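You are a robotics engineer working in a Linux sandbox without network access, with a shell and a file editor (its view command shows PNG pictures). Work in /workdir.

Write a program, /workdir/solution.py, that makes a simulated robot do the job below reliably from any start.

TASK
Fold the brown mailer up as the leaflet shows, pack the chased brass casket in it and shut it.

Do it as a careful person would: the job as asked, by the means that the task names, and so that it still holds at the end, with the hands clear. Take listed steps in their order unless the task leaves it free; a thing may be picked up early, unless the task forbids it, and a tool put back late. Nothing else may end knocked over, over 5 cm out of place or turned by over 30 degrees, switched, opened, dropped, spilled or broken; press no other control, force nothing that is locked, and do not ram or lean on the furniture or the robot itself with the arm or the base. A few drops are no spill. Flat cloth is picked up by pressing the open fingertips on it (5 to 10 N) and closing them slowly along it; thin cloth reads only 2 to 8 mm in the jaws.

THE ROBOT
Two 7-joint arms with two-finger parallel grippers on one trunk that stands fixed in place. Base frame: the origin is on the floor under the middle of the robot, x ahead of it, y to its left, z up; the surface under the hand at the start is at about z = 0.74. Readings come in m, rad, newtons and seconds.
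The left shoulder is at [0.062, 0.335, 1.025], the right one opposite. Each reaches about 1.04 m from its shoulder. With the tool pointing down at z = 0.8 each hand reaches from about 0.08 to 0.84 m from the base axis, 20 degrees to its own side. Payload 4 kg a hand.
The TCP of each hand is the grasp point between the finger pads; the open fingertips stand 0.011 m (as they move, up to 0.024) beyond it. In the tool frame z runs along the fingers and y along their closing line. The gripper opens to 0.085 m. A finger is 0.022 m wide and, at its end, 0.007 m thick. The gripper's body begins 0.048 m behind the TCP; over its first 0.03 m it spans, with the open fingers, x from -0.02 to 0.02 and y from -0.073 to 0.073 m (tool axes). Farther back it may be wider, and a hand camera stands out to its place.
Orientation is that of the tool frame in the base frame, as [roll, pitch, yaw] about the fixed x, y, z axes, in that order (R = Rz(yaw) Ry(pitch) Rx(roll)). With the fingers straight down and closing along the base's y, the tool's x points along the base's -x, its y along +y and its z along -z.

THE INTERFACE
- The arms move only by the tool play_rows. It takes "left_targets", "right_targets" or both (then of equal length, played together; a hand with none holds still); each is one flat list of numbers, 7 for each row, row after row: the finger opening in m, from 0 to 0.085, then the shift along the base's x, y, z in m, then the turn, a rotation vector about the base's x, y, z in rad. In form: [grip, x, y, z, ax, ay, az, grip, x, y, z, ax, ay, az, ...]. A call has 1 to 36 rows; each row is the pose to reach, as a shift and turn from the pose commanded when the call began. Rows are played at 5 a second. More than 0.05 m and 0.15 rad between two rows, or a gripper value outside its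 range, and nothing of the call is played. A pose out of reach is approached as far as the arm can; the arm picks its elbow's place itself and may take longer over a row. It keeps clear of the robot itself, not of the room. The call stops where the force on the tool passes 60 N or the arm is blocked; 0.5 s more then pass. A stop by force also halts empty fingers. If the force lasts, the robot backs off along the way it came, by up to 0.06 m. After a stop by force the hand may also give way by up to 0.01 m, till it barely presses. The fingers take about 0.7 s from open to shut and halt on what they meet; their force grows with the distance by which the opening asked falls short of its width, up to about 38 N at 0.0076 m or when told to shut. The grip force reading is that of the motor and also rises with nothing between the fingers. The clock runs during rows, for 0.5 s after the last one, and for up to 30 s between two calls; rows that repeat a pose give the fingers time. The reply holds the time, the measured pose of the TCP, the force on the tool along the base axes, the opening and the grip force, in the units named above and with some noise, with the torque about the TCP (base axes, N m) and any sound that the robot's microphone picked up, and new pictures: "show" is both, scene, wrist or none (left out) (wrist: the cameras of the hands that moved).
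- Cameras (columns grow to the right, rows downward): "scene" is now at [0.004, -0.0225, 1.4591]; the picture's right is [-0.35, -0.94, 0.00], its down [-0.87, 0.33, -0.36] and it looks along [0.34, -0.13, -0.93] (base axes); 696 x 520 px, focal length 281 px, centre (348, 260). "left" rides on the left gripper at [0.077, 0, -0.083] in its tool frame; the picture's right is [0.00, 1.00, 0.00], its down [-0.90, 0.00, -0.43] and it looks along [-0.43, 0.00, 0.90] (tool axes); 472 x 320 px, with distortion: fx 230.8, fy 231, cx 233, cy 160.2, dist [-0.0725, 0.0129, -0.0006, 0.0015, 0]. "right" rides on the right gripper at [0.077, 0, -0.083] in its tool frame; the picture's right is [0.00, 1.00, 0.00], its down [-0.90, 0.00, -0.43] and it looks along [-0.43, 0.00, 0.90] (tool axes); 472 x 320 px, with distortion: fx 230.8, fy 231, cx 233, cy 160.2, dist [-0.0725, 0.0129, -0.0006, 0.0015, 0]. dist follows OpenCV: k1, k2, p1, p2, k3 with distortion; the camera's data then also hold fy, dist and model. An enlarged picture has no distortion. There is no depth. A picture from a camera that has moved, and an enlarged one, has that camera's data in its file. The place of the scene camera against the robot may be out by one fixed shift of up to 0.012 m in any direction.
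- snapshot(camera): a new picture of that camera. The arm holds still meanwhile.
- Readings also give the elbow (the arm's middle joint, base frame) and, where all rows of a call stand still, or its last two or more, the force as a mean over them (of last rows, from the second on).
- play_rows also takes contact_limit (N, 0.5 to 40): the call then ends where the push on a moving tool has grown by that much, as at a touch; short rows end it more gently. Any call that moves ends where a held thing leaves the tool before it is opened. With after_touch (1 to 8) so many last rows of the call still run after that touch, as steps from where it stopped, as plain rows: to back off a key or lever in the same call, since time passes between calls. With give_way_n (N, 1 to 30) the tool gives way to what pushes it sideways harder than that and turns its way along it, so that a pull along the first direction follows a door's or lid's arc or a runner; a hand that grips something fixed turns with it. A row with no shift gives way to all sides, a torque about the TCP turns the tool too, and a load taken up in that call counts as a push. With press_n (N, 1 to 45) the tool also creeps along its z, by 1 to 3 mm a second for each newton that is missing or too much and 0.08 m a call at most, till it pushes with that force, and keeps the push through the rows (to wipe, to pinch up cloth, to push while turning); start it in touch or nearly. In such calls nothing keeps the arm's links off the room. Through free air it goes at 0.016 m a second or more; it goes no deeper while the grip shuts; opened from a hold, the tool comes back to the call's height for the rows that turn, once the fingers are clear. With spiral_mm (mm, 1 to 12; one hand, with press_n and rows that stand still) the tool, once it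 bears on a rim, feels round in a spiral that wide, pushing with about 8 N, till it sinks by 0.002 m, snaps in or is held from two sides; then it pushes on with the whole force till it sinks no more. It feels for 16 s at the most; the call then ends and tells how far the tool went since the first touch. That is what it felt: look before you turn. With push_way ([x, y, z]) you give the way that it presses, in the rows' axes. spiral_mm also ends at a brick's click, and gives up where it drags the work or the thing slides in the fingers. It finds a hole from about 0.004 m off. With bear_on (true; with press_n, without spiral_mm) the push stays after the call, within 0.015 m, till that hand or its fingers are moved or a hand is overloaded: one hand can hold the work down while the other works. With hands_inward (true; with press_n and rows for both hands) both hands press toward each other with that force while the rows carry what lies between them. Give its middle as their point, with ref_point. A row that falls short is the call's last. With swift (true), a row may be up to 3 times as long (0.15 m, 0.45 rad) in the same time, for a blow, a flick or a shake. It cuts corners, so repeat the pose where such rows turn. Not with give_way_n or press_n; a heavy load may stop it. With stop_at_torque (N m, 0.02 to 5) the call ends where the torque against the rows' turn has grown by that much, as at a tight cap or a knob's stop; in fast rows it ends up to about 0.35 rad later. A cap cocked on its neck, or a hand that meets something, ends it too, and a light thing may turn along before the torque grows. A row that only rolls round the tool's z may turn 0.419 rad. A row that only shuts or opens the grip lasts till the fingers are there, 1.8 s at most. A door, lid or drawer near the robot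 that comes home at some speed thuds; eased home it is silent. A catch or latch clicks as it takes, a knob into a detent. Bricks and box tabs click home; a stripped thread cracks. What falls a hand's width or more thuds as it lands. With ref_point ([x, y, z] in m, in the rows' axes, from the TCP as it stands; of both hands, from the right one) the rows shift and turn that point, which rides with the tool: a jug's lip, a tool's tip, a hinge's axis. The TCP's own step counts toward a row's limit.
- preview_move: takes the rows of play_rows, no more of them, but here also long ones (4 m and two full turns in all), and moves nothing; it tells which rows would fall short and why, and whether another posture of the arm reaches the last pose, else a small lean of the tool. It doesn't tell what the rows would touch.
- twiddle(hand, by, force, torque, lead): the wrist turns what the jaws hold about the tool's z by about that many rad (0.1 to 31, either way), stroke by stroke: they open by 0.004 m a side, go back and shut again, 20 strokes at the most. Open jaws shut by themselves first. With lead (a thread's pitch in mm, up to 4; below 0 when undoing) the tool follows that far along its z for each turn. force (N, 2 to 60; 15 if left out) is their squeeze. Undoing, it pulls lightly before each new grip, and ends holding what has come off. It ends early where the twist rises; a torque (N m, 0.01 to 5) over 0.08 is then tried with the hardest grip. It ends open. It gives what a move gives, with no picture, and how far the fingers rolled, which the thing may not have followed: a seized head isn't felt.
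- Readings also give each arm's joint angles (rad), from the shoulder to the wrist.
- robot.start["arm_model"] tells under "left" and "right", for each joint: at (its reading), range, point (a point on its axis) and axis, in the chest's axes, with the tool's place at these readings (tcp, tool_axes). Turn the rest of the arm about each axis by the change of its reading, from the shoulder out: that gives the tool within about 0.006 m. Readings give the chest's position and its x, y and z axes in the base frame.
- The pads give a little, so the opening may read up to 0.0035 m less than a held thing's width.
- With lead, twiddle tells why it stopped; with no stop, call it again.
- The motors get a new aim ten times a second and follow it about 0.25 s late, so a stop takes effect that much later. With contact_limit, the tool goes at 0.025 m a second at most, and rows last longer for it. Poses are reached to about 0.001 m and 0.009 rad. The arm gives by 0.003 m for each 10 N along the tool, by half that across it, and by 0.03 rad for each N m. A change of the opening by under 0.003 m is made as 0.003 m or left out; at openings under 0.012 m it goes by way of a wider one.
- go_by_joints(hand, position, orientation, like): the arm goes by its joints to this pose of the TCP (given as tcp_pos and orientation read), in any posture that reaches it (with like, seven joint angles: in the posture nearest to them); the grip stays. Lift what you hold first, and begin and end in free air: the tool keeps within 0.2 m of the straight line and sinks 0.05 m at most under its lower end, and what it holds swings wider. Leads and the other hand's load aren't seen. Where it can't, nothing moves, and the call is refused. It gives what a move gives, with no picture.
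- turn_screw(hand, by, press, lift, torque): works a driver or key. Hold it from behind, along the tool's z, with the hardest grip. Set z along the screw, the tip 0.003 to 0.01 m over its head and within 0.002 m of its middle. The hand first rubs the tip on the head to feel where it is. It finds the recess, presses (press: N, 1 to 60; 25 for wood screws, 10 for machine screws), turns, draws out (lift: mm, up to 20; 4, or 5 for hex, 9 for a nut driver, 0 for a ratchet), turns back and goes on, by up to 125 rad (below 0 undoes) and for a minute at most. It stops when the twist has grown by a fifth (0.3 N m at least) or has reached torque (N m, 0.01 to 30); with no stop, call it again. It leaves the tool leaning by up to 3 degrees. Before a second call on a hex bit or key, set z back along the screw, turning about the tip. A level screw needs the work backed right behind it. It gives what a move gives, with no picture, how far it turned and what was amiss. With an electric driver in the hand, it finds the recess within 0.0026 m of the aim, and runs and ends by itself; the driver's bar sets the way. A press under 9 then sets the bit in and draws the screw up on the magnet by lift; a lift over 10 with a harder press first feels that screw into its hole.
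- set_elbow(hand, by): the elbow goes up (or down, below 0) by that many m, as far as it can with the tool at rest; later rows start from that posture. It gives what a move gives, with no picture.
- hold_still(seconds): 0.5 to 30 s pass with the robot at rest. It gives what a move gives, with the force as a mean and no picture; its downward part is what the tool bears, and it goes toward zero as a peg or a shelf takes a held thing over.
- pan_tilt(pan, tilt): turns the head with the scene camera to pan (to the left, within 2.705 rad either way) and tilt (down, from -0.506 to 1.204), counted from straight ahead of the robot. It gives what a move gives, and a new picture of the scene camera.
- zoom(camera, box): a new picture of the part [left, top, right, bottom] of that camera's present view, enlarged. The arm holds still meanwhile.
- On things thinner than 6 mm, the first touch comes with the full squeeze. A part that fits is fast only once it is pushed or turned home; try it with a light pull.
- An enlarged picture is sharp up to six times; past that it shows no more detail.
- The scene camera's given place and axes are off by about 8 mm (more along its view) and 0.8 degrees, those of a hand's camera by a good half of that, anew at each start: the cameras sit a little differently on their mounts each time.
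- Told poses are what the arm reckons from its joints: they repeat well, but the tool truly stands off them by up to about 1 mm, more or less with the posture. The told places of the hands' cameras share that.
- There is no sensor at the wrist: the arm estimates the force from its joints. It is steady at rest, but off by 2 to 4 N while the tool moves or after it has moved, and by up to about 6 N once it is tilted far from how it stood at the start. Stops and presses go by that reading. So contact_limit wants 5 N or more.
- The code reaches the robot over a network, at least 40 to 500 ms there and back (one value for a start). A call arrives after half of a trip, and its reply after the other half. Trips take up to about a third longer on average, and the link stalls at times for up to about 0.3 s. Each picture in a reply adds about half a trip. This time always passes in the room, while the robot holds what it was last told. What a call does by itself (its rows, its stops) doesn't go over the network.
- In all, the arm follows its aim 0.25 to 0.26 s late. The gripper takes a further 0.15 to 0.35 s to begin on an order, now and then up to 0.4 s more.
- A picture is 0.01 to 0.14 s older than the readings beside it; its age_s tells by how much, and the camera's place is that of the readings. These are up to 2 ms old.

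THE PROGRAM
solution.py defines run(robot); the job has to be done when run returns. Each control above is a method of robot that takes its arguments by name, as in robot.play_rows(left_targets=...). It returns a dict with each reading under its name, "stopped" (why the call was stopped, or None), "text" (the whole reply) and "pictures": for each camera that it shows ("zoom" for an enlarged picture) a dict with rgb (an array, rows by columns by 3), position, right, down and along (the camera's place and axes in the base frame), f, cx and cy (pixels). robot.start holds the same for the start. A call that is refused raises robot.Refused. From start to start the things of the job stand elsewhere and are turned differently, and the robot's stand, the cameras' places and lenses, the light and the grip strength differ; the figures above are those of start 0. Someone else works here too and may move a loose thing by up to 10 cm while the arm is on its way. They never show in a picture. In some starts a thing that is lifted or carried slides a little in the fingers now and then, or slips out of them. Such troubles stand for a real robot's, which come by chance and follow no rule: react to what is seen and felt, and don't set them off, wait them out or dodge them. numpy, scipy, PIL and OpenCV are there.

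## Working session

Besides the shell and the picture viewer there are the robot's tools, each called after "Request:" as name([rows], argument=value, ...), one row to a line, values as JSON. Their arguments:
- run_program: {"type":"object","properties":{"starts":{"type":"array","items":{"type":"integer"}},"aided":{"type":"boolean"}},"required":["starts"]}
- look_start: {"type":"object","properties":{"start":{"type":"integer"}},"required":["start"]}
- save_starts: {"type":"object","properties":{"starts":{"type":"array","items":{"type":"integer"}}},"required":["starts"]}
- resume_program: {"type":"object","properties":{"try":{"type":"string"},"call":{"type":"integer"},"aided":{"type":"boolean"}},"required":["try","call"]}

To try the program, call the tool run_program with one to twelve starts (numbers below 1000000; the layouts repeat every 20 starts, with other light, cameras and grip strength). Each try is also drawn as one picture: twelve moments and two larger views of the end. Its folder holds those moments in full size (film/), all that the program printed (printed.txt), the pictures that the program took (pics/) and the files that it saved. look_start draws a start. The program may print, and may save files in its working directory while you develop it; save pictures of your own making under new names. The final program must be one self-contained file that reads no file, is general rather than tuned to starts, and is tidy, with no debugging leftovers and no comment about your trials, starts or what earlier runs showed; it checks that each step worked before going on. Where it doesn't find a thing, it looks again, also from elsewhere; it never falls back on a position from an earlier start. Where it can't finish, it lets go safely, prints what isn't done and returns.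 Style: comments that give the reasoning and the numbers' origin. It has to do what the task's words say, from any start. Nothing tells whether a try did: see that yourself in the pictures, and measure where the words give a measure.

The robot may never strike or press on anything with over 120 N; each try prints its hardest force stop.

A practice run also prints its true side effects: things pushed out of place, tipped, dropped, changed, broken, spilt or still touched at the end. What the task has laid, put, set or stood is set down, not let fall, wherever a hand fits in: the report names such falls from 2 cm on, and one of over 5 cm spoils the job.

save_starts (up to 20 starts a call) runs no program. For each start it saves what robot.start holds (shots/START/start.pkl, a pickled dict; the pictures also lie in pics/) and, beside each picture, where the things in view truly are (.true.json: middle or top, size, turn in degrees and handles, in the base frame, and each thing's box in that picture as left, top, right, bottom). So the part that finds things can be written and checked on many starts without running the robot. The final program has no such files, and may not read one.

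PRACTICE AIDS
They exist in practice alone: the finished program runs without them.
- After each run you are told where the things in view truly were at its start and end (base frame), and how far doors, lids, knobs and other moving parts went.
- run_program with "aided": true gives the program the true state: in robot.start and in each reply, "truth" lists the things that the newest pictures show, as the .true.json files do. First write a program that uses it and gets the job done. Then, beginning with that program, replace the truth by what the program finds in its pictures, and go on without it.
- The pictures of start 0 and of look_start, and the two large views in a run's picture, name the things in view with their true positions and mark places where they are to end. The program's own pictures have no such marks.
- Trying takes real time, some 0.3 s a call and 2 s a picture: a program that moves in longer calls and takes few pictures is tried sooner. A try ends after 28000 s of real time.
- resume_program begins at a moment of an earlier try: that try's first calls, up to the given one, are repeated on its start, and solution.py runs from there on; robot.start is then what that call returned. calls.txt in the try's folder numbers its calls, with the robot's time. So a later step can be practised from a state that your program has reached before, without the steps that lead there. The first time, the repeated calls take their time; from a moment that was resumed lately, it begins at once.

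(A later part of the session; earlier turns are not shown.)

```bash
cd /workdir; cat dev/lib.py
```

```text
import numpy as np, json, pickle
from scipy.spatial.transform import Rotation as Rot
np.set_printoptions(precision=4, suppress=True, linewidth=200)
D = np.radians
def rv(v): return Rot.from_rotvec(v).as_matrix()
def rx(d): return rv([D(d),0,0])
def ry(d): return rv([0,D(d),0])
def rz(d): return rv([0,0,D(d)])
def rlog(R): return Rot.from_matrix(R).as_rotvec()
def unit(v): v=np.asarray(v,float); return v/np.linalg.norm(v)
def frame(z, x):
    z=unit(z); x=np.asarray(x,float); x=unit(x-z*(x@z)); return np.column_stack([x,np.cross(z,x),z])
class Bot:
    def __init__(s, robot):
        s.r=robot; s.last=robot.start; s.cmd={}; s.truth={}; s.n=0
        for h in ('left','right'):
            s.cmd[h]=[*s.meas(h), min(0.085,s.last[h+'_opening'])]
        s.take(robot.start)
    def take(s,r):
        for t in (r.get('truth') or []): s.truth[t['name'].replace('brown mailer ','')]=t
        s.newest=[t['name'].replace('brown mailer ','') for t in (r.get('truth') or [])]
        if 'left_tcp_pos' in r: s.last=r
        return r
    def meas(s,h):
        return np.array(s.last[h+'_tcp_pos']), Rot.from_euler('xyz',s.last[h+'_orientation']).as_matrix()
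    def call(s,name,**k):
        s.n+=1
        return s.take(getattr(s.r,name)(**k))
    def play(s, paths, **kw):
        """paths: hand -> list of (p,R,grip) absolute"""
        n=max(len(v) for v in paths.values())
        paths={h:v+[v[-1]]*(n-len(v)) for h,v in paths.items()}
        for i in range(0,n,36):
            a={}
            for h,v in paths.items():
                p0,R0,_=s.cmd[h]; rows=[]
                for p,R,g in v[i:i+36]:
                    rows+= [float(g),*map(float,p-p0),*map(float,rlog(R@R0.T))]
                a[h+'_targets']=rows
            r=s.call('play_rows',**a,**kw)
            for h,v in paths.items():
                s.cmd[h]=list(v[min(i+36,n)-1])
            if 'out of reach' in r['text']:
                log('   SHORT',s.n,extra(r)); raise RuntimeError('short')
            for h in paths:
                e=np.linalg.norm(s.meas(h)[0]-s.cmd[h][0]); ea=np.linalg.norm(rlog(s.meas(h)[1]@s.cmd[h][1].T))
                if not r['stopped'] and (e>0.011 or ea>0.05): log('   OFF',s.n,h,round(e,4),round(ea,3),extra(r))
            if r['stopped']:
                for h in paths:
                    s.cmd[h][:2]=s.meas(h)
            elif 'press_n' in kw:
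                w=unit(kw['push_way'])
                for h in paths:
                    s.cmd[h][0]=s.cmd[h][0]+w*((s.meas(h)[0]-s.cmd[h][0])@w+kw['press_n']*0.0003)
            if r['stopped']:
                if 'contact_limit' not in kw: log('   STOP',s.n,r['stopped'][:90])
                break
        return r
    def line(s,a,b,step=0.04,turn=0.14):
        n=max(1,int(np.ceil(max(np.linalg.norm(b[0]-a[0])/step,np.linalg.norm(rlog(b[1]@a[1].T))/turn))))
        w=rlog(b[1]@a[1].T)
        return [(a[0]+(b[0]-a[0])*t, rv(w*t)@a[1], a[2]+(b[2]-a[2])*t) for t in np.arange(1,n+1)/n]
    def path(s,h,pts,step=0.04,turn=0.14):
        out=[]; a=s.cmd[h]
        for b in pts:
            out+=s.line(a,b,step,turn); a=b
        return out
    def go(s,step=0.04,turn=0.14,kw={},**hands):
        return s.play({h:s.path(h,v,step,turn) for h,v in hands.items()},**kw)
    def angles(s):
        return ' '.join(f"{short(n)}={s.truth[n]['now']:.0f}" for n in sorted(s.newest) if abs(s.truth[n].get('now',0))>=1)
def short(n): return ''.join(w[0] for w in n.split()).upper()
def log(*a):
    with open('log.txt','a') as f: print(*a,file=f)
def rd(b,h):
    r=b.last; return f"{h[0]} p{np.array(r[h+'_tcp_pos'])} F{np.array(r[h+'_force'])} o{r[h+'_opening']}"
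def look(b,tag,centre=None,half=0.25,cam='scene'):
    if not hasattr(b,'sc'): b.sc=(b.r.start.get('pictures') or {}).get('scene') or b.call('snapshot',camera='scene')['pictures']['scene']
    c=b.sc
    d=np.array(centre if centre is not None else b.truth['brown mailer']['centre'])+[0,0,0.03]-c['position']; z=d@c['along']
    x=c['cx']+c['f']*(d@c['right'])/z; y=c['cy']+c['f']*(d@c['down'])/z; w=c['f']*half/z
    r=b.call('zoom',camera='scene',box=[int(x-w),int(y-w*.75),int(x+w),int(y+w*.75)])
    m=b.truth.get('brown mailer',{})
    log(b.n,tag,b.angles(),m.get('centre'),m.get('yaw'),m.get('tilt'))
    return r

def extra(r):
    return ' | '.join(l[:160] for l in r['text'].split('\n') if not l.startswith(('time_s','left_','right_','chest','head pan','left joints allow','right joints allow')))
TIP=0.0244
class Box:
    def __init__(s,c,yaw): s.c=np.array([c[0],c[1],0.74]); s.B=rz(yaw)
    def W(s,u,v,w): return s.c+s.B@np.array([u,v,w])/1000
    def P(s,u,v,w,R,g=0.0,tip=None):
        if tip is None: tip=tiplen(g)
        R=s.B@R; return (s.W(u,v,w)-R@[0,0,tip],R,g)
    def uvw(s,pose): return s.B.T@(pose[0]+pose[1]@[0,0,tiplen(pose[2])]-s.c)*1000
def tiplen(g): return float(np.interp(g,[0,0.02,0.035,0.05,0.07,0.085],[0.0244,0.0244,0.0232,0.0213,0.0168,0.0113]))
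V=frame([0,0,-1],[0,-1,0])
def boxof(b):
    m=b.truth['brown mailer']; return Box(m['centre'],m['yaw'])
CAM=np.array([0.077,0,-0.083])
def campose(pos,target,g=0.085,up=(0,0,1)):
    """tool pose with the camera at pos looking at target, camera side up"""
    a=unit(np.array(target)-pos); Rc=frame(a,up); R=Rc@ry(25.5)
    return (np.array(pos)-R@CAM,R,g)
def zoomat(b,h,pt,half):
    p,R=b.meas(h); Rc=R@ry(-25.5); d=Rc.T@(np.array(pt)-p-R@CAM)
    x=233+231*d[1]/d[2]; y=160-231*d[0]/d[2]; w=231*half/d[2]
    return b.call('zoom',camera=h,box=[int(max(0,x-w)),int(max(0,y-w*.68)),int(min(472,x+w)),int(min(320,y+w*.68))])
def boxof(b):
    m=b.truth['brown mailer']
    ref={'back wall':(0,82.6),'front wall':(0,-82.6),'lid':(0,163.4),'tuck flap':(0,240.6),'right inner wall':(185,0),'left inner wall':(-185,0),'right wall top':(153.8,0),'left wall top':(-153.8,0),'right outer wall':(122,0),'left outer wall':(-122,0),
       'right back ear':(113.4,81.1),'left back ear':(-113.4,81.1),'right front ear':(113.4,-81.1),'left front ear':(-113.4,-81.1),'right lid wing':(102.8,164),'left lid wing':(-102.8,164)}
    piv={'back wall':(0,54),'front wall':(0,-54),'right outer wall':(93.1,0),'left outer wall':(-93.1,0)}
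    flat=all(abs(t.get('now',0))<2 for t in b.truth.values())
    A=[(0,0)]; Q=[m['centre'][:2]]
    for n,t in b.truth.items():
        if n not in b.newest and not flat: continue
        if flat and n in ref: A.append(ref[n]); Q.append(t['centre'][:2])
        if n in piv: A.append(piv[n]); Q.append(t['pivot'][:2])
    if len(A)<4: return Box(m['centre'],m['yaw'])
    A=np.array(A)@[1,1j]/1000; Q=np.array(Q)@[1,1j]
    k=np.sum((Q-Q.mean())*np.conj(A-A.mean())); k/=abs(k); c=Q.mean()-k*A.mean()
    return Box([c.real,c.imag],np.degrees(np.angle(k)))
def F(X,u,v,w,R,g,side):
    """pose with the inner tip edge of the finger on tool side*y at (u,v,w)"""
    R=X.B@R; return (X.W(u,v,w)-R@[0,side*g/2,tiplen(g)],R,g)
def fuvw(X,pose,side): return X.B.T@(pose[0]+pose[1]@[0,side*pose[2]/2,tiplen(pose[2])]-X.c)*1000
def hold(b,X,h,u,v,R,N=15,g=0.0):
    b.go(**{h:[X.P(u,v,50,R,g),X.P(u,v,12,R,g)]})
    b.go(**{h:[X.P(u,v,-3,R,g)]},step=0.003,kw=dict(contact_limit=6))
    r=b.play({h:[tuple(b.cmd[h])]*4},press_n=N,bear_on=True,push_way=[0,0,-1]); log('hold',rd(b,h))
```

```bash
cd /workdir; cat dev/lib2.py; cat dev/kin.py; cat dev/st.py; cat dev/r.py; cat dev/mk.sh dev/show.sh; cat dev/tools.py
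```

```text
def yawof(X): return np.degrees(np.arctan2(X.B[1,0],X.B[0,0]))
def sync(b,*hs):
    for h in hs: b.cmd[h][:2]=b.meas(h)
def lift(b,*hs,dz=0.02):
    b.go(**{h:[(b.cmd[h][0]+[0,0,dz],*b.cmd[h][1:])] for h in hs},step=0.01); sync(b,*hs)
DOWN=frame([0,0,-1],[-1,0,0])
def slide(b,X,X2):
    def at(Y,s,w): return (Y.W(s*122,0,w)+[0,0,TIP],DOWN,0.0)
    b.go(left=[at(X,-1,80),at(X,-1,10)],right=[at(X,1,80),at(X,1,10)])
    b.go(left=[at(X,-1,2.5)],right=[at(X,1,2.5)],step=0.004)
    n=int(max(np.linalg.norm(X2.c-X.c)/0.008,abs(yawof(X2)-yawof(X))/3,1))+1
    Ys=[Box(X.c+(X2.c-X.c)*t,yawof(X)+(yawof(X2)-yawof(X))*t) for t in np.r_[0,0,0,np.linspace(0,1,n+1),1]]
    r=b.play({'left':[at(Y,-1,2.5) for Y in Ys],'right':[at(Y,1,2.5) for Y in Ys]},press_n=7,push_way=[0,0,-1])
    log('slide',rd(b,'left'),rd(b,'right'))
    lift(b,'left','right')
def scoop(b,X,h,e,n,R,side,g=0.05,d=3.5,N=4):
    e=np.array([*e,0.]); n=np.array([*n,0.])
    at=lambda o,w: F(X,*(e+n*o+[0,0,w]),R,g,side)
    b.go(**{h:[at(6,40),at(6,6)]})
    b.go(**{h:[at(6,-4)]},step=0.002,kw=dict(contact_limit=5))
    w0=fuvw(X,b.cmd[h],side)[2]
    b.go(**{h:[at(-d,w0)]},step=0.002,kw=dict(press_n=N,push_way=[0,0,-1]))
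    log(f'   scoop w0={w0:.1f} q={fuvw(X,b.cmd[h],side).round(1)} f={(X.B.T@b.last[h+"_force"]).round(1)}')
def fb(b,X,h): return (X.B.T@b.last[h+'_force']).round(1)
def jn(b): return f"JL{np.round(b.last['left_joint angles'],2)} eL{np.round(b.last['left_elbow'],2)} JR{np.round(b.last['right_joint angles'],2)} eR{np.round(b.last['right_elbow'],2)}"
def boxof(b):
    m=b.truth['brown mailer']
    piv={'back wall':(0,54),'front wall':(0,-54),'right outer wall':(93.1,0),'left outer wall':(-93.1,0)}
    A=[(0,0)]; Q=[m['centre'][:2]]
    flat={'right':0,'left':0}
    for n in b.newest:
        t=b.truth[n]
        if n in piv: A.append(piv[n]); Q.append(t['pivot'][:2])
        for sd,s in (('right',1),('left',-1)):
            o=b.truth.get(sd+' outer wall',{})
            if abs(o.get('now',9))<2:
                if n==sd+' wall top': A.append((s*150.2,0)); Q.append(t['pivot'][:2])
                if n==sd+' inner wall': A.append((s*157,0)); Q.append(t['pivot'][:2])
    if len(A)<3: return Box(m['centre'],m['yaw'])
    A=np.array(A)@[1,1j]/1000; Q=np.array(Q)@[1,1j]
    k=np.sum((Q-Q.mean())*np.conj(A-A.mean())); k/=abs(k); c=Q.mean()-k*A.mean()
    return Box([c.real,c.imag],np.degrees(np.angle(k)))
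def park(b,X,*hs,w=160):
    b.go(**{h:[(b.cmd[h][0]*[1,1,0]+[0,0,max(b.cmd[h][0][2],0.74+w/1000)],*b.cmd[h][1:]),X.P({'left':-200,'right':220}[h],-20,w,V)] for h in hs})
cs=lambda a: np.array([np.cos(D(a)),np.sin(D(a))])
U=frame([0,0,-1],[-1,0,0])  # y=+v, camera to -u
def st(b,X,tag,h):
    m=b.truth['brown mailer']; Y=boxof(b); d=X.B.T@(Y.c-X.c)*1000
    log(b.n,tag,h[0],'err',(X.B.T@(b.meas(h)[0]-b.cmd[h][0])*1000).round(1),'o',b.last[h+'_opening'],'F',fb(b,X,h),'|',b.angles(),'| box',d[:2].round(0),round(yawof(Y)-yawof(X),1),m['tilt'],extra(b.last))
class Flap:
    """a plane across a hinge: r outward from the hinge, w up; the pushing finger is on side*y of R0"""
    def __init__(s,X,H,n,R0,g=0.05):
        s.X=X; s.H=np.array([*H,0.]); s.n=np.array([*n,0.]); s.R0=R0; s.g=g; s.side=np.sign(R0[:,1]@s.n)
    def at(s,r,w,t,g=None):
        R=rv(np.cross([0,0,1],s.n)*D(t))@s.R0
        return F(s.X,*(s.H+s.n*r+[0,0,w]),R,s.g if g is None else g,s.side)
def ratchet(b,h,f,L,amax=40,d=4):
    X=f.X
    b.go(**{h:[f.at(L+7,40,7),f.at(L+7,6,7)]})
    b.go(**{h:[f.at(L+7,-4,7)]},step=0.002,kw=dict(contact_limit=5))
    w0=fuvw(X,b.cmd[h],f.side)[2]
    b.go(**{h:[f.at(L-d,w0,7)]},step=0.002,kw=dict(press_n=4,push_way=[0,0,-1])); st(b,X,f'in w0={w0:.1f}',h)
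    b.play({h:[f.at(L*np.cos(D(a))-d,w0+L*np.sin(D(a)),7) for a in np.linspace(0,amax,int(amax/3)+1)[1:]]}); st(b,X,'arc',h)
    b.go(**{h:[f.at(L+6,w0+L*np.sin(D(amax))-8,15),f.at(L+6,w0+2,20)]},step=0.008); st(b,X,'free',h)
    return w0
def under(b,h,f,L,w0,a0=14,a1=70,t=20,s=10):
    pts=[]
    for a in np.linspace(a0,a1,15):
        E=L*cs(a)-s*np.array([np.sin(D(t)),np.cos(D(t))]); pts.append(f.at(E[0]-1,max(E[1],2)+w0,t))
    b.go(**{h:pts},step=0.005); st(b,f.X,'under',h)
def chain(lens,rel,back=0.,start=(0,1.4)):
    """end of a chain of panels (r,w), `back` short of its edge, and the last panel's angle"""
    a=np.cumsum(rel); q=np.array(start,float)
    for l,t in zip(lens,a): q=q+l*cs(t)
    return q-back*cs(a[-1]), a[-1]
def nrm(a): return cs(a-90)   # the side of a panel that lay on the table
def fric(b,h,f,lens,rel,d=4,n=16):
    X=f.X; L=sum(lens)
    b.go(**{h:[f.at(L+7,40,7),f.at(L+7,6,7)]})
    b.go(**{h:[f.at(L+7,-4,7)]},step=0.002,kw=dict(contact_limit=5))
    w0=fuvw(X,b.cmd[h],f.side)[2]
    b.go(**{h:[f.at(L-d,w0,7)]},step=0.002,kw=dict(press_n=4,push_way=[0,0,-1])); st(b,X,f'in w0={w0:.1f}',h)
    for ts in np.split(np.linspace(0,1,2*n+1)[1:]**1.3,2):
        b.play({h:[f.at(*(chain(lens,np.array(rel)*t,start=(-d,w0))[0]),7) for t in ts]}); st(b,X,'arc',h)
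    return w0
def tipat(X,H,n,q,R,g=0.0): return X.P(H[0]+n[0]*q[0],H[1]+n[1]*q[0],q[1],R,g)
def sc(t): return np.array([np.sin(D(t)),np.cos(D(t))])
def pad(f,E,s,t): return f.at(*(E-s*sc(t)),t)
class Arm:
    def __init__(s,start,h):
        m=start['arm_model'][h]; s.q0=np.array(m['at']); s.lim=np.array(m['range']); s.pt=np.array(m['point']); s.ax=np.array([unit(a) for a in m['axis']])
        s.tcp=np.array(m['tcp']); s.R0=Rot.from_matrix(np.array(m['tool_axes']).T).as_matrix(); s.o=np.array(start['chest position']); s.C=np.array(start['chest axes']).T
    def fk(s,q):
        R=s.C.copy(); t=s.o.copy(); P=[]; A=[]
        for p,a,d in zip(s.pt,s.ax,q-s.q0):
            P.append(R@p+t); A.append(R@a); Q=rv(a*d); t=t+R@(p-Q@p); R=R@Q
        return R@s.tcp+t,R@s.R0,np.array(P),np.array(A)
    def jac(s,q):
        p,R,P,A=s.fk(q); return p,R,P,np.vstack([np.cross(A,p-P).T,A.T])
    def follow(s,q,p1,R1,n=30):
        q=np.array(q,float)
        for k in range(n):
            p,R,P,J=s.jac(q); e=np.r_[p1-p,rlog(R1@R.T)]
            q=q+J.T@np.linalg.solve(J@J.T+1e-4*np.eye(6),e/max(1,n-5-k))
        return q
    def solve(s,p1,R1,q,side,out=0.0):
        """joint angles for a tool pose with the elbow as high as it goes, `out` m outside of that"""
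        from scipy.optimize import least_squares
        def res(x):
            p,R,P,A=s.fk(x); w=unit(P[5]-P[1]); lat=unit(np.cross([0,0,1],w))*side
            return np.r_[(p-p1)*100,rlog(R@R1.T)*30,((P[3]-P[1])@lat-out)*3,(x-q)*0.02]
        r=least_squares(res,np.clip(q,s.lim[:,0]+.11,s.lim[:,1]-.11),bounds=(s.lim[:,0]+.1,s.lim[:,1]-.1))
        return r.x,np.linalg.norm(r.fun[:6])
def jump(b,h,pose,out=0.0):
    A=b.arm[h]; q0=np.array(b.last[h+'_joint angles']); side=1 if h=='left' else -1
    q,e=A.solve(pose[0],pose[1],q0,side,out)
    r=b.call('go_by_joints',hand=h,position=pose[0].tolist(),orientation=Rot.from_matrix(pose[1]).as_euler('xyz').tolist(),like=q.tolist())
    b.cmd[h][:2]=pose[:2]
    log('jump',h,round(e,3),q.round(2),np.round(b.last[h+'_joint angles'],2),np.round(b.last[h+'_elbow'],2),(b.meas(h)[0]-pose[0]).round(4),extra(r))
UL=frame([0,0,-1],[1,0,0])
HAND={1:'right',-1:'left'}
def tip(pose): return pose[0]+pose[1]@[0,0,tiplen(pose[2])]
def reach(b,h,pose,n=2,cap=0.016):
    for k in range(n):
        e=tip(pose)-tip((*b.meas(h),pose[2]))
        if np.linalg.norm(e)<0.0012: break
        off=b.cmd[h][0]-pose[0]+1.25*e
        off*=min(1,cap/np.linalg.norm(off))
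        b.go(**{h:[(pose[0]+off,*pose[1:])]},step=0.004)
def unhold(b,h,dz=0.03):
    b.go(**{h:[(b.cmd[h][0]+[0,0,dz],*b.cmd[h][1:])]},step=0.01); sync(b,h)
def edge_up(b,h,f,lens,rel,n=10):
    L=sum(lens); w0=fric(b,h,f,lens,rel,n=n); top=chain(lens,rel)[0][1]
    b.go(**{h:[f.at(L+7,top-5,10),f.at(L+7,10,12),f.at(L+7,w0+1.5,12)]},step=0.012); st(b,f.X,'free',h)
    b.go(**{h:[f.at(L-7,w0+1.5,12)]},step=0.003); st(b,f.X,'touch',h)
def overfold(b,X,h,H,n,R0,a0,a1=158,t=25,r=48):
    def wall(a):
        q=np.array([0,1.4])+r*cs(a)+(1.4+7*abs(np.sin(D(a+t))))*nrm(a)
        return tipat(X,H,n,q,rv(np.cross([0,0,1],[*n,0])*D(t))@R0)
    b.go(**{h:[wall(a) for a in np.linspace(a0,a1,16)]},step=0.008); st(b,X,'over',h)
    reach(b,h,wall(a1)); st(b,X,'reach',h)
    b.call('hold_still',seconds=5); st(b,X,'held',h)
    b.go(**{h:[wall(a) for a in np.linspace(a1,65,8)[1:]]},step=0.012); st(b,X,'free',h)
def break_front(b,X):
    Rh=rx(25)@V
    hold(b,X,'left',0,-62,Rh,N=35)
    f=Flap(X,(0,54),(0,1),U); h='right'; lens=(57,104.5,50)
    b.go(right=[f.at(218,100,7)])
    edge_up(b,h,f,lens,(11,20,8))
    def pose(be,BW,L,TF,t,s,d):
        q,a=chain((108,*lens),(be,BW,L,TF),start=(-108,1.4))
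        return f.at(*(q-s*cs(max(a,90-t))+1.4*nrm(a)-[d,0]),t)
    key=np.array([(0,0,5,0,12,14,4),(0,12,20,9,25,14,3),(10,12,20,5,25,22,0),(25,12,20,3,22,27,0),(44,12,20,3,15,27,0)],float)
    for k0,k1 in zip(key,key[1:]):
        b.go(right=[pose(*(k0+(k1-k0)*t)) for t in np.linspace(0,1,9)[1:]],step=0.015); st(b,X,f'tip {k1[0]}',h)
    b.call('hold_still',seconds=1); look(b,'tipped',half=0.3); log(jn(b))
    b.go(right=[pose(30,8,15,3,15,25,0),pose(18,4,10,0,10,15,0),pose(15,3,10,0,5,0,-20)],step=0.02); st(b,X,'free',h)
    b.go(left=[X.P(0,-62,25,Rh)],step=0.003); sync(b,'left'); st(b,X,'down',h)
def back_wall(b,X):
    hold(b,X,'left',0,-20,rx(25)@V,N=35)
    f=Flap(X,(0,54),(0,1),U); h='right'; lens=(57,104.5,50)
    b.go(right=[f.at(220,110,7),f.at(220,8,15),f.at(216,3,25)],step=0.025)
    b.go(right=[f.at(180,3,25)],step=0.004,kw=dict(contact_limit=5)); st(b,X,f'touch {fuvw(X,b.cmd[h],1).round(1)}',h)
    r0=fuvw(X,b.cmd[h],1)[1]-54
    pts=[]
    for L in np.linspace(13,55,28):
        q,a=chain(lens,(np.interp(L,[13,20,35,55],[0,12,30,62]),L,np.interp(L,[13,20,55],[0,9,10])))
        t=25; s=np.interp(L,[15,35],[25,27]); d=np.interp(L,[15,35],[4,0])
        pts.append(f.at(*(q-s*cs(max(a,90-t))+1.4*nrm(a)-[d,0]),t))
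    b.go(right=pts+pts[-1:]*5,step=0.015); st(b,X,'push2',h)
    at=lambda v,w,t: X.P(0,v,w,rx(-t)@U,0)
    b.go(right=[f.at(*(190*cs(80)),20),f.at(*(232*cs(68)),10),at(245,190,5),at(250,45,15)],step=0.025)
    b.go(right=[at(180,35,25),at(130,35,25)],step=0.015)
    overfold(b,X,h,(0,54),(0,1),U,55,143)
    b.go(right=[at(170,45,25),at(200,150,10),X.P(230,150,200,U),X.P(250,0,200,V)]); unhold(b,'left'); st(b,X,'done',h)
def shove(b,X,d):
    h='left'
    R=rx(15)@V
    b.go(left=[X.P(0,0,40,R,0),X.P(0,10,30,R,0.08),X.P(0,30,8,R,0.08)])
    b.go(left=[X.P(0,42+d,8,R,0.08)],step=0.008); b.go(left=[X.P(0,10+d,20,R,0.08),X.P(0,d-10,100,V,0.05)]); st(b,X,'shoved',h)
def front_wall(b,X):
    h='left'; at=lambda r,w,t: X.P(-45,-54-r,w,rx(t)@UL,0)
    b.go(left=[X.P(-100,-110,120,V,0.0),at(75,100,10)])
    Rh=ry(30)@V
    b.go(right=[X.P(120,0,120,Rh),X.P(-10,18,70,Rh)])
    hold(b,X,'right',-10,18,Rh,N=35); log(jn(b))
    b.go(left=[at(72,9,20)],step=0.02); st(b,X,'round',h)
    overfold(b,X,h,(-45,-54),(0,-1),UL,20,143); log(jn(b))
    b.go(left=[at(50,60,15),at(50,120,10),X.P(-160,-100,150,V)]); unhold(b,'right')
def ear(b,X,s,e,a1=158):
    """s: side, e: +1 back, -1 front"""
    h=HAND[s]; R=rx(10*e)@ry(45*s)@V
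    def at(a,r=38,w=24):
        n=np.array([np.sin(D(a)),np.cos(D(a))]); off=1.4+11*abs(n[1])+4*abs(n[0])
        q=np.array([90,55.4])+r*np.array([np.cos(D(a)),-np.sin(D(a))])+off*n
        return X.P(s*q[0],e*q[1],w,R)
    b.go(**{h:[X.P(s*175,e*70,60,R),X.P(s*160,e*78,26,R),X.P(s*130,e*78,24,R)]}); st(b,X,'at ear',h); log(jn(b))
    b.go(**{h:[at(a) for a in np.linspace(0,a1,20)]},step=0.01); st(b,X,'ear',h)
    reach(b,h,at(a1),1); b.call('hold_still',seconds=4); st(b,X,'held',h)
    b.go(**{h:[at(a) for a in np.linspace(a1,70,7)[1:]]+[X.P(s*175,e*20,50,R)]},step=0.015); st(b,X,'free',h)
def ears(b,X,s):
    o=HAND[-s]; Rh=ry(-22*s)@V
    b.go(**{HAND[s]:[X.P(s*200,-20,150,ry(25*s)@V)]})
    b.go(**{o:[X.P(-s*120,-10,140,Rh),X.P(0,0,90,Rh)]})
    hold(b,X,o,0,0,Rh,N=35)
    ear(b,X,s,1); ear(b,X,s,-1)
    b.go(**{HAND[s]:[X.P(s*200,-20,150,ry(25*s)@V)]}); unhold(b,o); b.go(**{o:[X.P(0,0,120,Rh),X.P(-s*200,-20,150,Rh)]})
def run(robot):
    b=Bot(robot); look(b,'begin',centre=[0.4,-0.13,0.74]); X=boxof(b)
    break_front(b,X); X=boxof(b); log('CALL',b.n)
    back_wall(b,X); X=boxof(b)
    shove(b,X,90); look(b,'shoved'); X=boxof(b); log('CALL',b.n)
    front_wall(b,X); look(b,'front'); X=boxof(b); log('CALL',b.n)
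#!/bin/bash
cd /workdir; cat dev/lib.py "$@" > solution.py
#!/bin/bash
# show.sh glob cols scale [first last]
cd /workdir; d=$(ls -d runs/* | sort -V | tail -1); echo $d; cat $d/log.txt; [ -n "$1" ] && python3 dev/tools.py last "$@"; date
import numpy as np, cv2, json, glob, sys, os
from PIL import Image
def load(path):
    j=json.load(open(path.replace('.png','.json')))
    j={k:(np.array(v) if isinstance(v,list) else v) for k,v in j.items()}
    j['rgb']=np.array(Image.open(path).convert('RGB')); return j
def project(c,P):
    d=P-c['position']; z=d@c['along']; x=d@c['right']/z; y=d@c['down']/z
    if 'dist' in c:
        k1,k2,p1,p2,k3=c['dist']; r2=x*x+y*y; k=1+k1*r2+k2*r2**2+k3*r2**3
        x,y=x*k+2*p1*x*y+p2*(r2+2*x*x), y*k+p1*(r2+2*y*y)+2*p2*x*y
    return np.stack([c['cx']+c['f']*x, c['cy']+c.get('fy',c['f'])*y],-1)
def ortho(c,centre,yaw,ur,vr,res,z=0.743):
    u=np.arange(ur[0],ur[1],res); v=np.arange(vr[1],vr[0],-res); U,V=np.meshgrid(u,v); a=np.radians(yaw)
    P=np.stack([centre[0]+U*np.cos(a)-V*np.sin(a),centre[1]+U*np.sin(a)+V*np.cos(a),U*0+z],-1)
    m=project(c,P).astype(np.float32)
    return cv2.remap(c['rgb'],m[...,0],m[...,1],cv2.INTER_CUBIC)
def montage(paths,out,cols=3,scale=1.0,label=True):
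    ims=[np.array(Image.open(p).convert('RGB')) for p in paths]
    W=int(max(i.shape[1] for i in ims)*scale); H=int(max(i.shape[0] for i in ims)*scale)
    rows=(len(ims)+cols-1)//cols; M=np.zeros((rows*H,cols*W,3),np.uint8)
    for k,(p,i) in enumerate(zip(paths,ims)):
        i=cv2.resize(i,None,fx=scale,fy=scale,interpolation=cv2.INTER_AREA)[:H,:W].copy()
        if label: cv2.putText(i,os.path.basename(p)[:-4],(4,14),0,0.5,(255,255,0),1)
        M[k//cols*H:k//cols*H+i.shape[0],k%cols*W:k%cols*W+i.shape[1]]=i
    Image.fromarray(M).save(out)
if __name__=='__main__':
    # tools.py RUN glob cols scale [first last]
    run=sorted(glob.glob(f'/workdir/runs/{sys.argv[1]}*'))[-1] if sys.argv[1]!='last' else sorted(glob.glob('/workdir/runs/*'),key=lambda p:int(os.path.basename(p).split('_')[0]))[-1]
    ps=sorted(glob.glob(f'{run}/pics/{sys.argv[2]}.png'))
    ps=[p for p in ps if not os.path.basename(p).startswith('000')]
    if len(sys.argv)>5: ps=ps[int(sys.argv[5]):(int(sys.argv[6]) if len(sys.argv)>6 else None)]
    montage(ps,'/workdir/pics/m.png',int(sys.argv[3]),float(sys.argv[4])); print(run,len(ps))
```

View /workdir/pics/leaf.png

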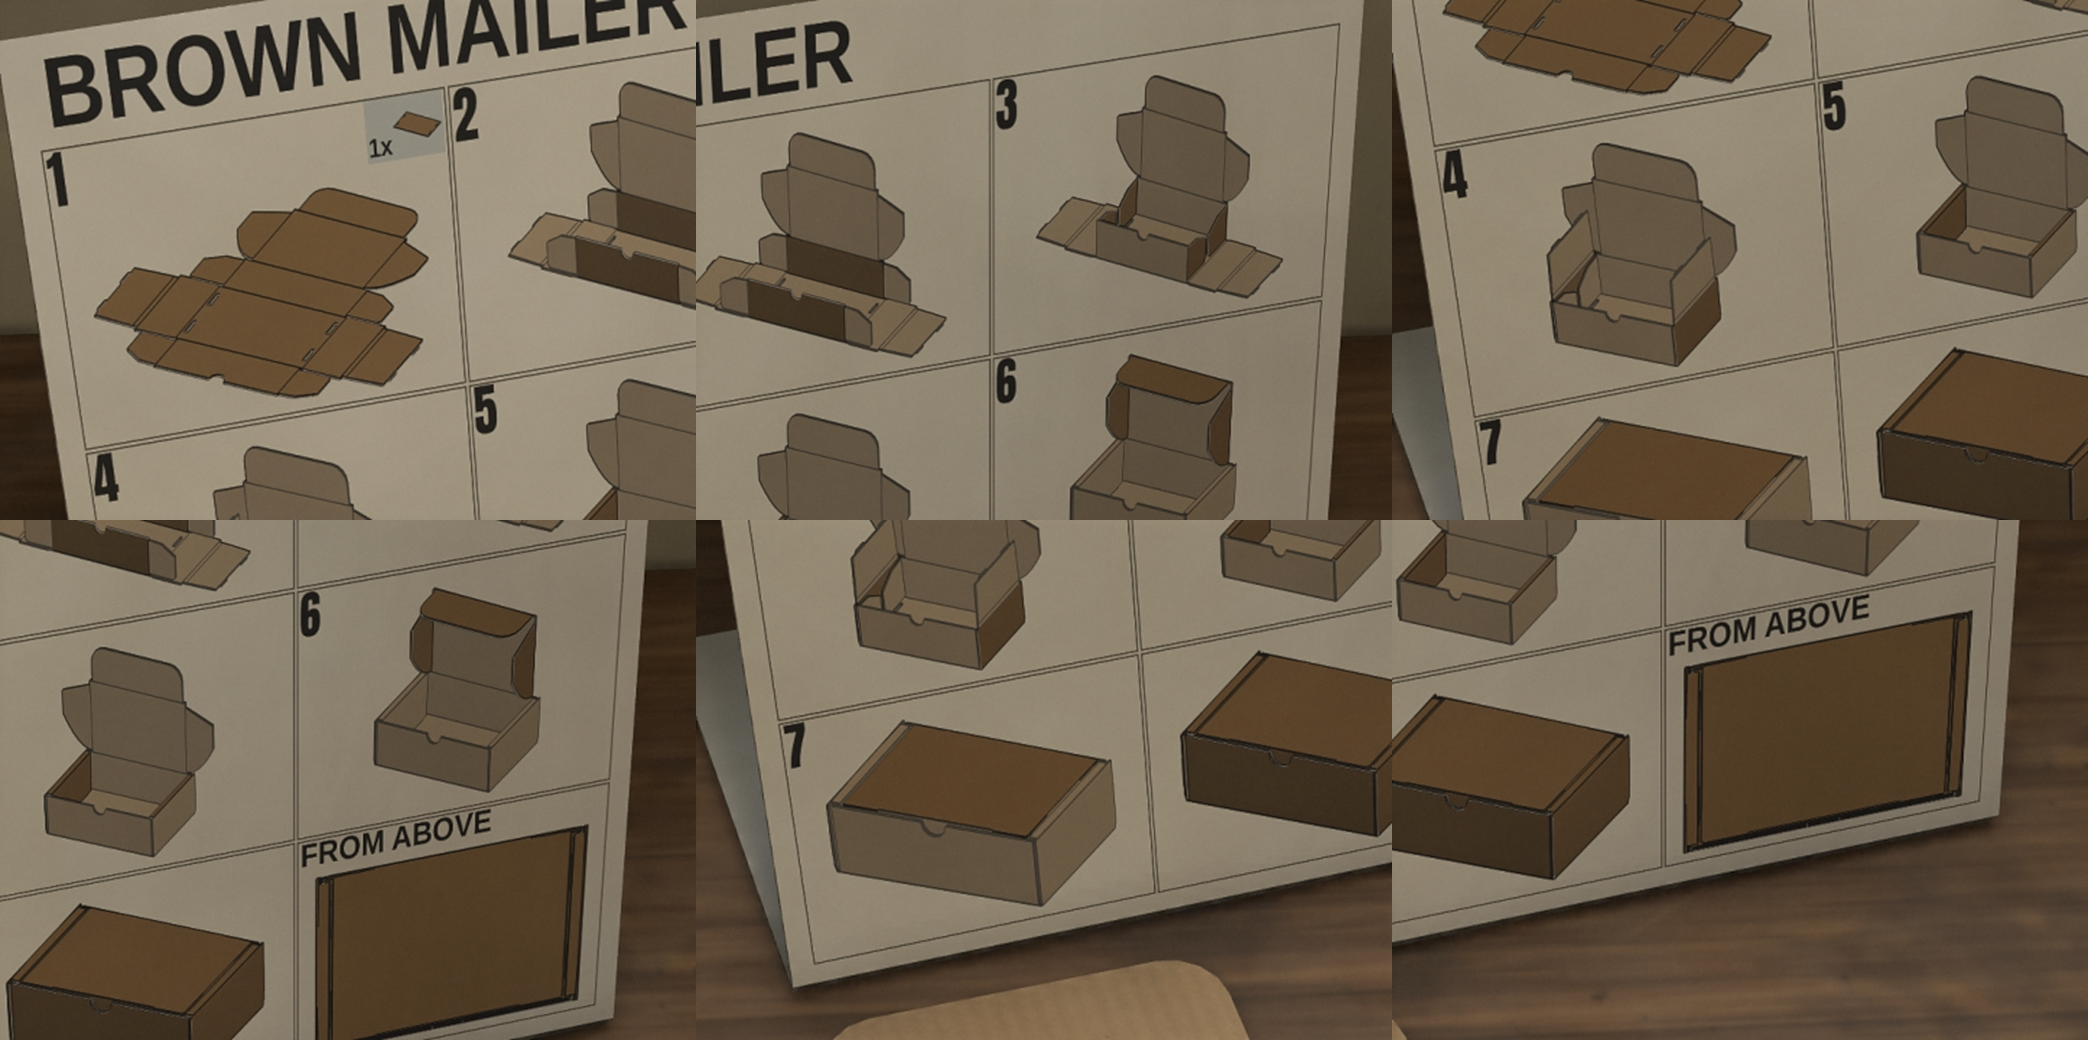

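```bash
cd /workdir; ls runs | tail -5; cat runs/027_start0/log.txt | cut -c1-260; tail -5 runs/027_start0/calls.txt | cut -c1-200; python3 dev/tools.py 027 '*zoom' 3 0.6
```

```text
023_start0
024_start0
025_start0
026_start0
027_start0
2 begin  [0.346, -0.13, 0.742] -89.0 0
hold l p[ 0.2741 -0.1315  0.7683] F[-4.1 10.4 36.1] o0.0
9 in w0=0.0 r err [-0.3  3.3  1.2] o 0.0516 F [-0.6  9.1  1.7] |  | box [ 1. -0.] -0.0 0 
10 arc r err [-0.   3.1  0.6] o 0.0512 F [-1.1  6.7  0.3] | BW=5 L=8 TF=4 | box [ 1. -0.] 0.0 0 
11 arc r err [0.2 2.  1. ] o 0.0512 F [-0.6  5.5  2.2] | BW=10 L=22 TF=7 | box [ 1. -0.] 0.0 0 
12 free r err [-0.1 -1.8 -1. ] o 0.0504 F [-0.8 -1.4  1.2] | BW=-1 L=3 | box [ 1. -0.] 0.0 0 
13 touch r err [-0.1  4.6  1. ] o 0.0516 F [-1.7  9.2  0.3] | BW=-1 L=4 | box [ 1. -0.] 0.0 0 
14 tip 0.0 r err [ 0.4 -1.1 -0.6] o 0.0504 F [-0.7  1.1 -0.1] | BW=9 FW=6 LOW=1 L=17 ROW=1 TF=3 | box [ 2. -1.] -0.3 6 
15 tip 10.0 r err [ 0.1 -2.  -1. ] o 0.0504 F [-0.4  1.1  0. ] | BW=11 FW=12 LOW=2 L=17 ROW=2 TF=3 | box [ 2. -2.] -0.1 13 
16 tip 25.0 r err [ 0.1 -2.7 -1.1] o 0.0504 F [ 0.9  1.2 -0.2] | BW=15 FW=23 LOW=4 L=21 ROW=4 TF=4 | box [ 2. -5.] -0.3 23 
17 tip 44.0 r err [ 0.3 -2.2 -1.6] o 0.0504 F [0.4 0.5 1.2] | BW=13 FW=44 LOW=6 L=18 ROW=6 TF=3 | box [  2. -16.] -0.2 44 
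19 tipped BW=13 FW=44 LOW=6 L=18 ROW=6 TF=3 [0.331, -0.132, 0.779] -89.0 44
JL[ 1.27  0.83 -0.19  1.76  0.94  0.73  0.96] eL[0.16 0.04 1.31] JR[ 0.02  0.53 -0.69  1.42  0.17  1.52  0.89] eR[ 0.27 -0.33  1.39]
20 free r err [ 0.3 -2.  -1.8] o 0.0504 F [ 0.7 -1.9  1.1] | FW=12 LOW=3 L=7 ROW=3 TF=1 | box [ 2. -1.] -0.2 12 
21 down r err [ 0.6 -2.  -1.7] o 0.0504 F [ 0.2 -2.3  0.8] | FW=16 L=6 TF=1 | box [ 1. -0.] -0.5 0 
CALL 21
hold l p[ 0.3162 -0.1308  0.7683] F[-5.8 10.6 35.9] o0.0
26 touch [  2.2 256.1   1.9] r err [0. 0. 0.] o 0.0504 F [-0.1 -0.1  1.6] | FW=16 L=7 TF=1 | box [ 0. -0.] 0.0 0 stopped in row 6 (right hand): the force on the tool changed by as much as was asked; the commanded pose now lies on the row's line, as far along a
28 push2 r err [-1.   0.2  0.2] o 0.0504 F [0.1 1.6 2.6] | BW=88 FW=16 L=20 TF=2 | box [ 1. -0.] 0.2 0 
31 over r err [-1.2  4.6  3.8] o 0.0 F [-0.2  8.3  9.4] | BW=134 FW=16 L=-24 | box [1. 0.] 0.0 0 
   OFF 33 right 0.0115 0.021 
33 reach r err [-4.4  9.3  5.2] o 0.0 F [-3.8 13.3 10.6] | BW=141 FW=16 LBE=-13 L=-35 RBE=-13 | box [1. 0.] 0.0 0 
34 held r err [-4.1  8.6  4.6] o 0.0 F [-3.7 12.7  9.4] | BW=142 FW=16 LBE=-17 L=-37 RBE=-17 | box [ 1. -0.] 0.2 0 
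35 free r err [-1.5  0.  -0.1] o 0.0 F [-0.4 -0.5  1.2] | BW=96 FW=16 LBE=-4 L=-15 RBE=-4 | box [ 1. -0.] 0.3 0 
37 done r err [-1.6 -0.2 -0.1] o 0.0 F [-0.1 -0.2 -0.4] | BW=80 FW=16 LBE=-4 L=-15 RBE=-4 | box [ 1. -0.] 0.1 0 
40 shoved l err [ 0.5 -0.2  0.2] o 0.0501 F [ 0.6 -0.5 -0.3] | BW=71 FW=16 LBE=-4 L=-15 RBE=-4 | box [-1. 88.] 0.1 0 
41 shoved BW=71 FW=16 LBE=-4 L=-15 RBE=-4 [0.434, -0.129, 0.741] -89.0 0
CALL 41
hold r p[ 0.452  -0.1299  0.7639] F[-6.9 -3.8 35.5] o0.0
JL[ 1.04  0.57 -0.15  1.74  0.34  0.79  0.16] eL[0.18 0.14 1.38] JR[-0.47  1.02 -0.89  2.02  0.63  0.34  2.47] eR[ 0.37 -0.5   1.25]
47 round l err [0.4 0.2 0.3] o 0.0 F [-0.2  1.   0.9] | BW=71 FW=16 LBE=-4 L=-15 RBE=-4 | box [-0. -0.] 0.0 0 
48 over l err [ 1.1 -1.5  2.2] o 0.0 F [-1.4 -3.5  5. ] | BW=71 FW=136 LBE=-4 LFE=-2 L=-15 RBE=-4 RFE=-2 | box [-0.  4.] -0.1 0 
50 reach l err [ 4.1 -1.9  3.2] o 0.0 F [ 2.3 -3.5  7.2] | BW=71 FW=139 LBE=-4 LFE=-8 L=-15 RBE=-4 RFE=-8 | box [-0.  4.] -0.2 0 
51 held l err [ 4.  -1.7  3.1] o 0.0 F [ 2.2 -3.2  6.9] | BW=71 FW=139 LBE=-4 LFE=-9 L=-15 RBE=-4 RFE=-9 | box [-0.  4.] -0.3 0 
52 free l err [ 0.7 -0.5  0.3] o 0.0 F [0.1 0.7 0.2] | BW=71 FW=82 LBE=-4 LFE=-1 L=-15 RBE=-4 RFE=-1 | box [0. 4.] -0.3 0 
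JL[ 1.33  0.7   0.17  1.87  0.63  0.51 -0.2 ] eL[0.13 0.07 1.35] JR[-0.47  1.02 -0.89  2.01  0.64  0.34  2.47] eR[ 0.37 -0.5   1.25]
55 front BW=71 FW=82 LBE=-4 LFE=-1 L=-15 RBE=-4 RFE=-1 [0.436, -0.129, 0.741] -90.0 0
CALL 55
69 155.8 s hold_still
70 158.2 s play_rows
71 162.1 s play_rows
72 163.6 s play_rows
73 163.8 s zoom
/workdir/runs/027_start0 5
```

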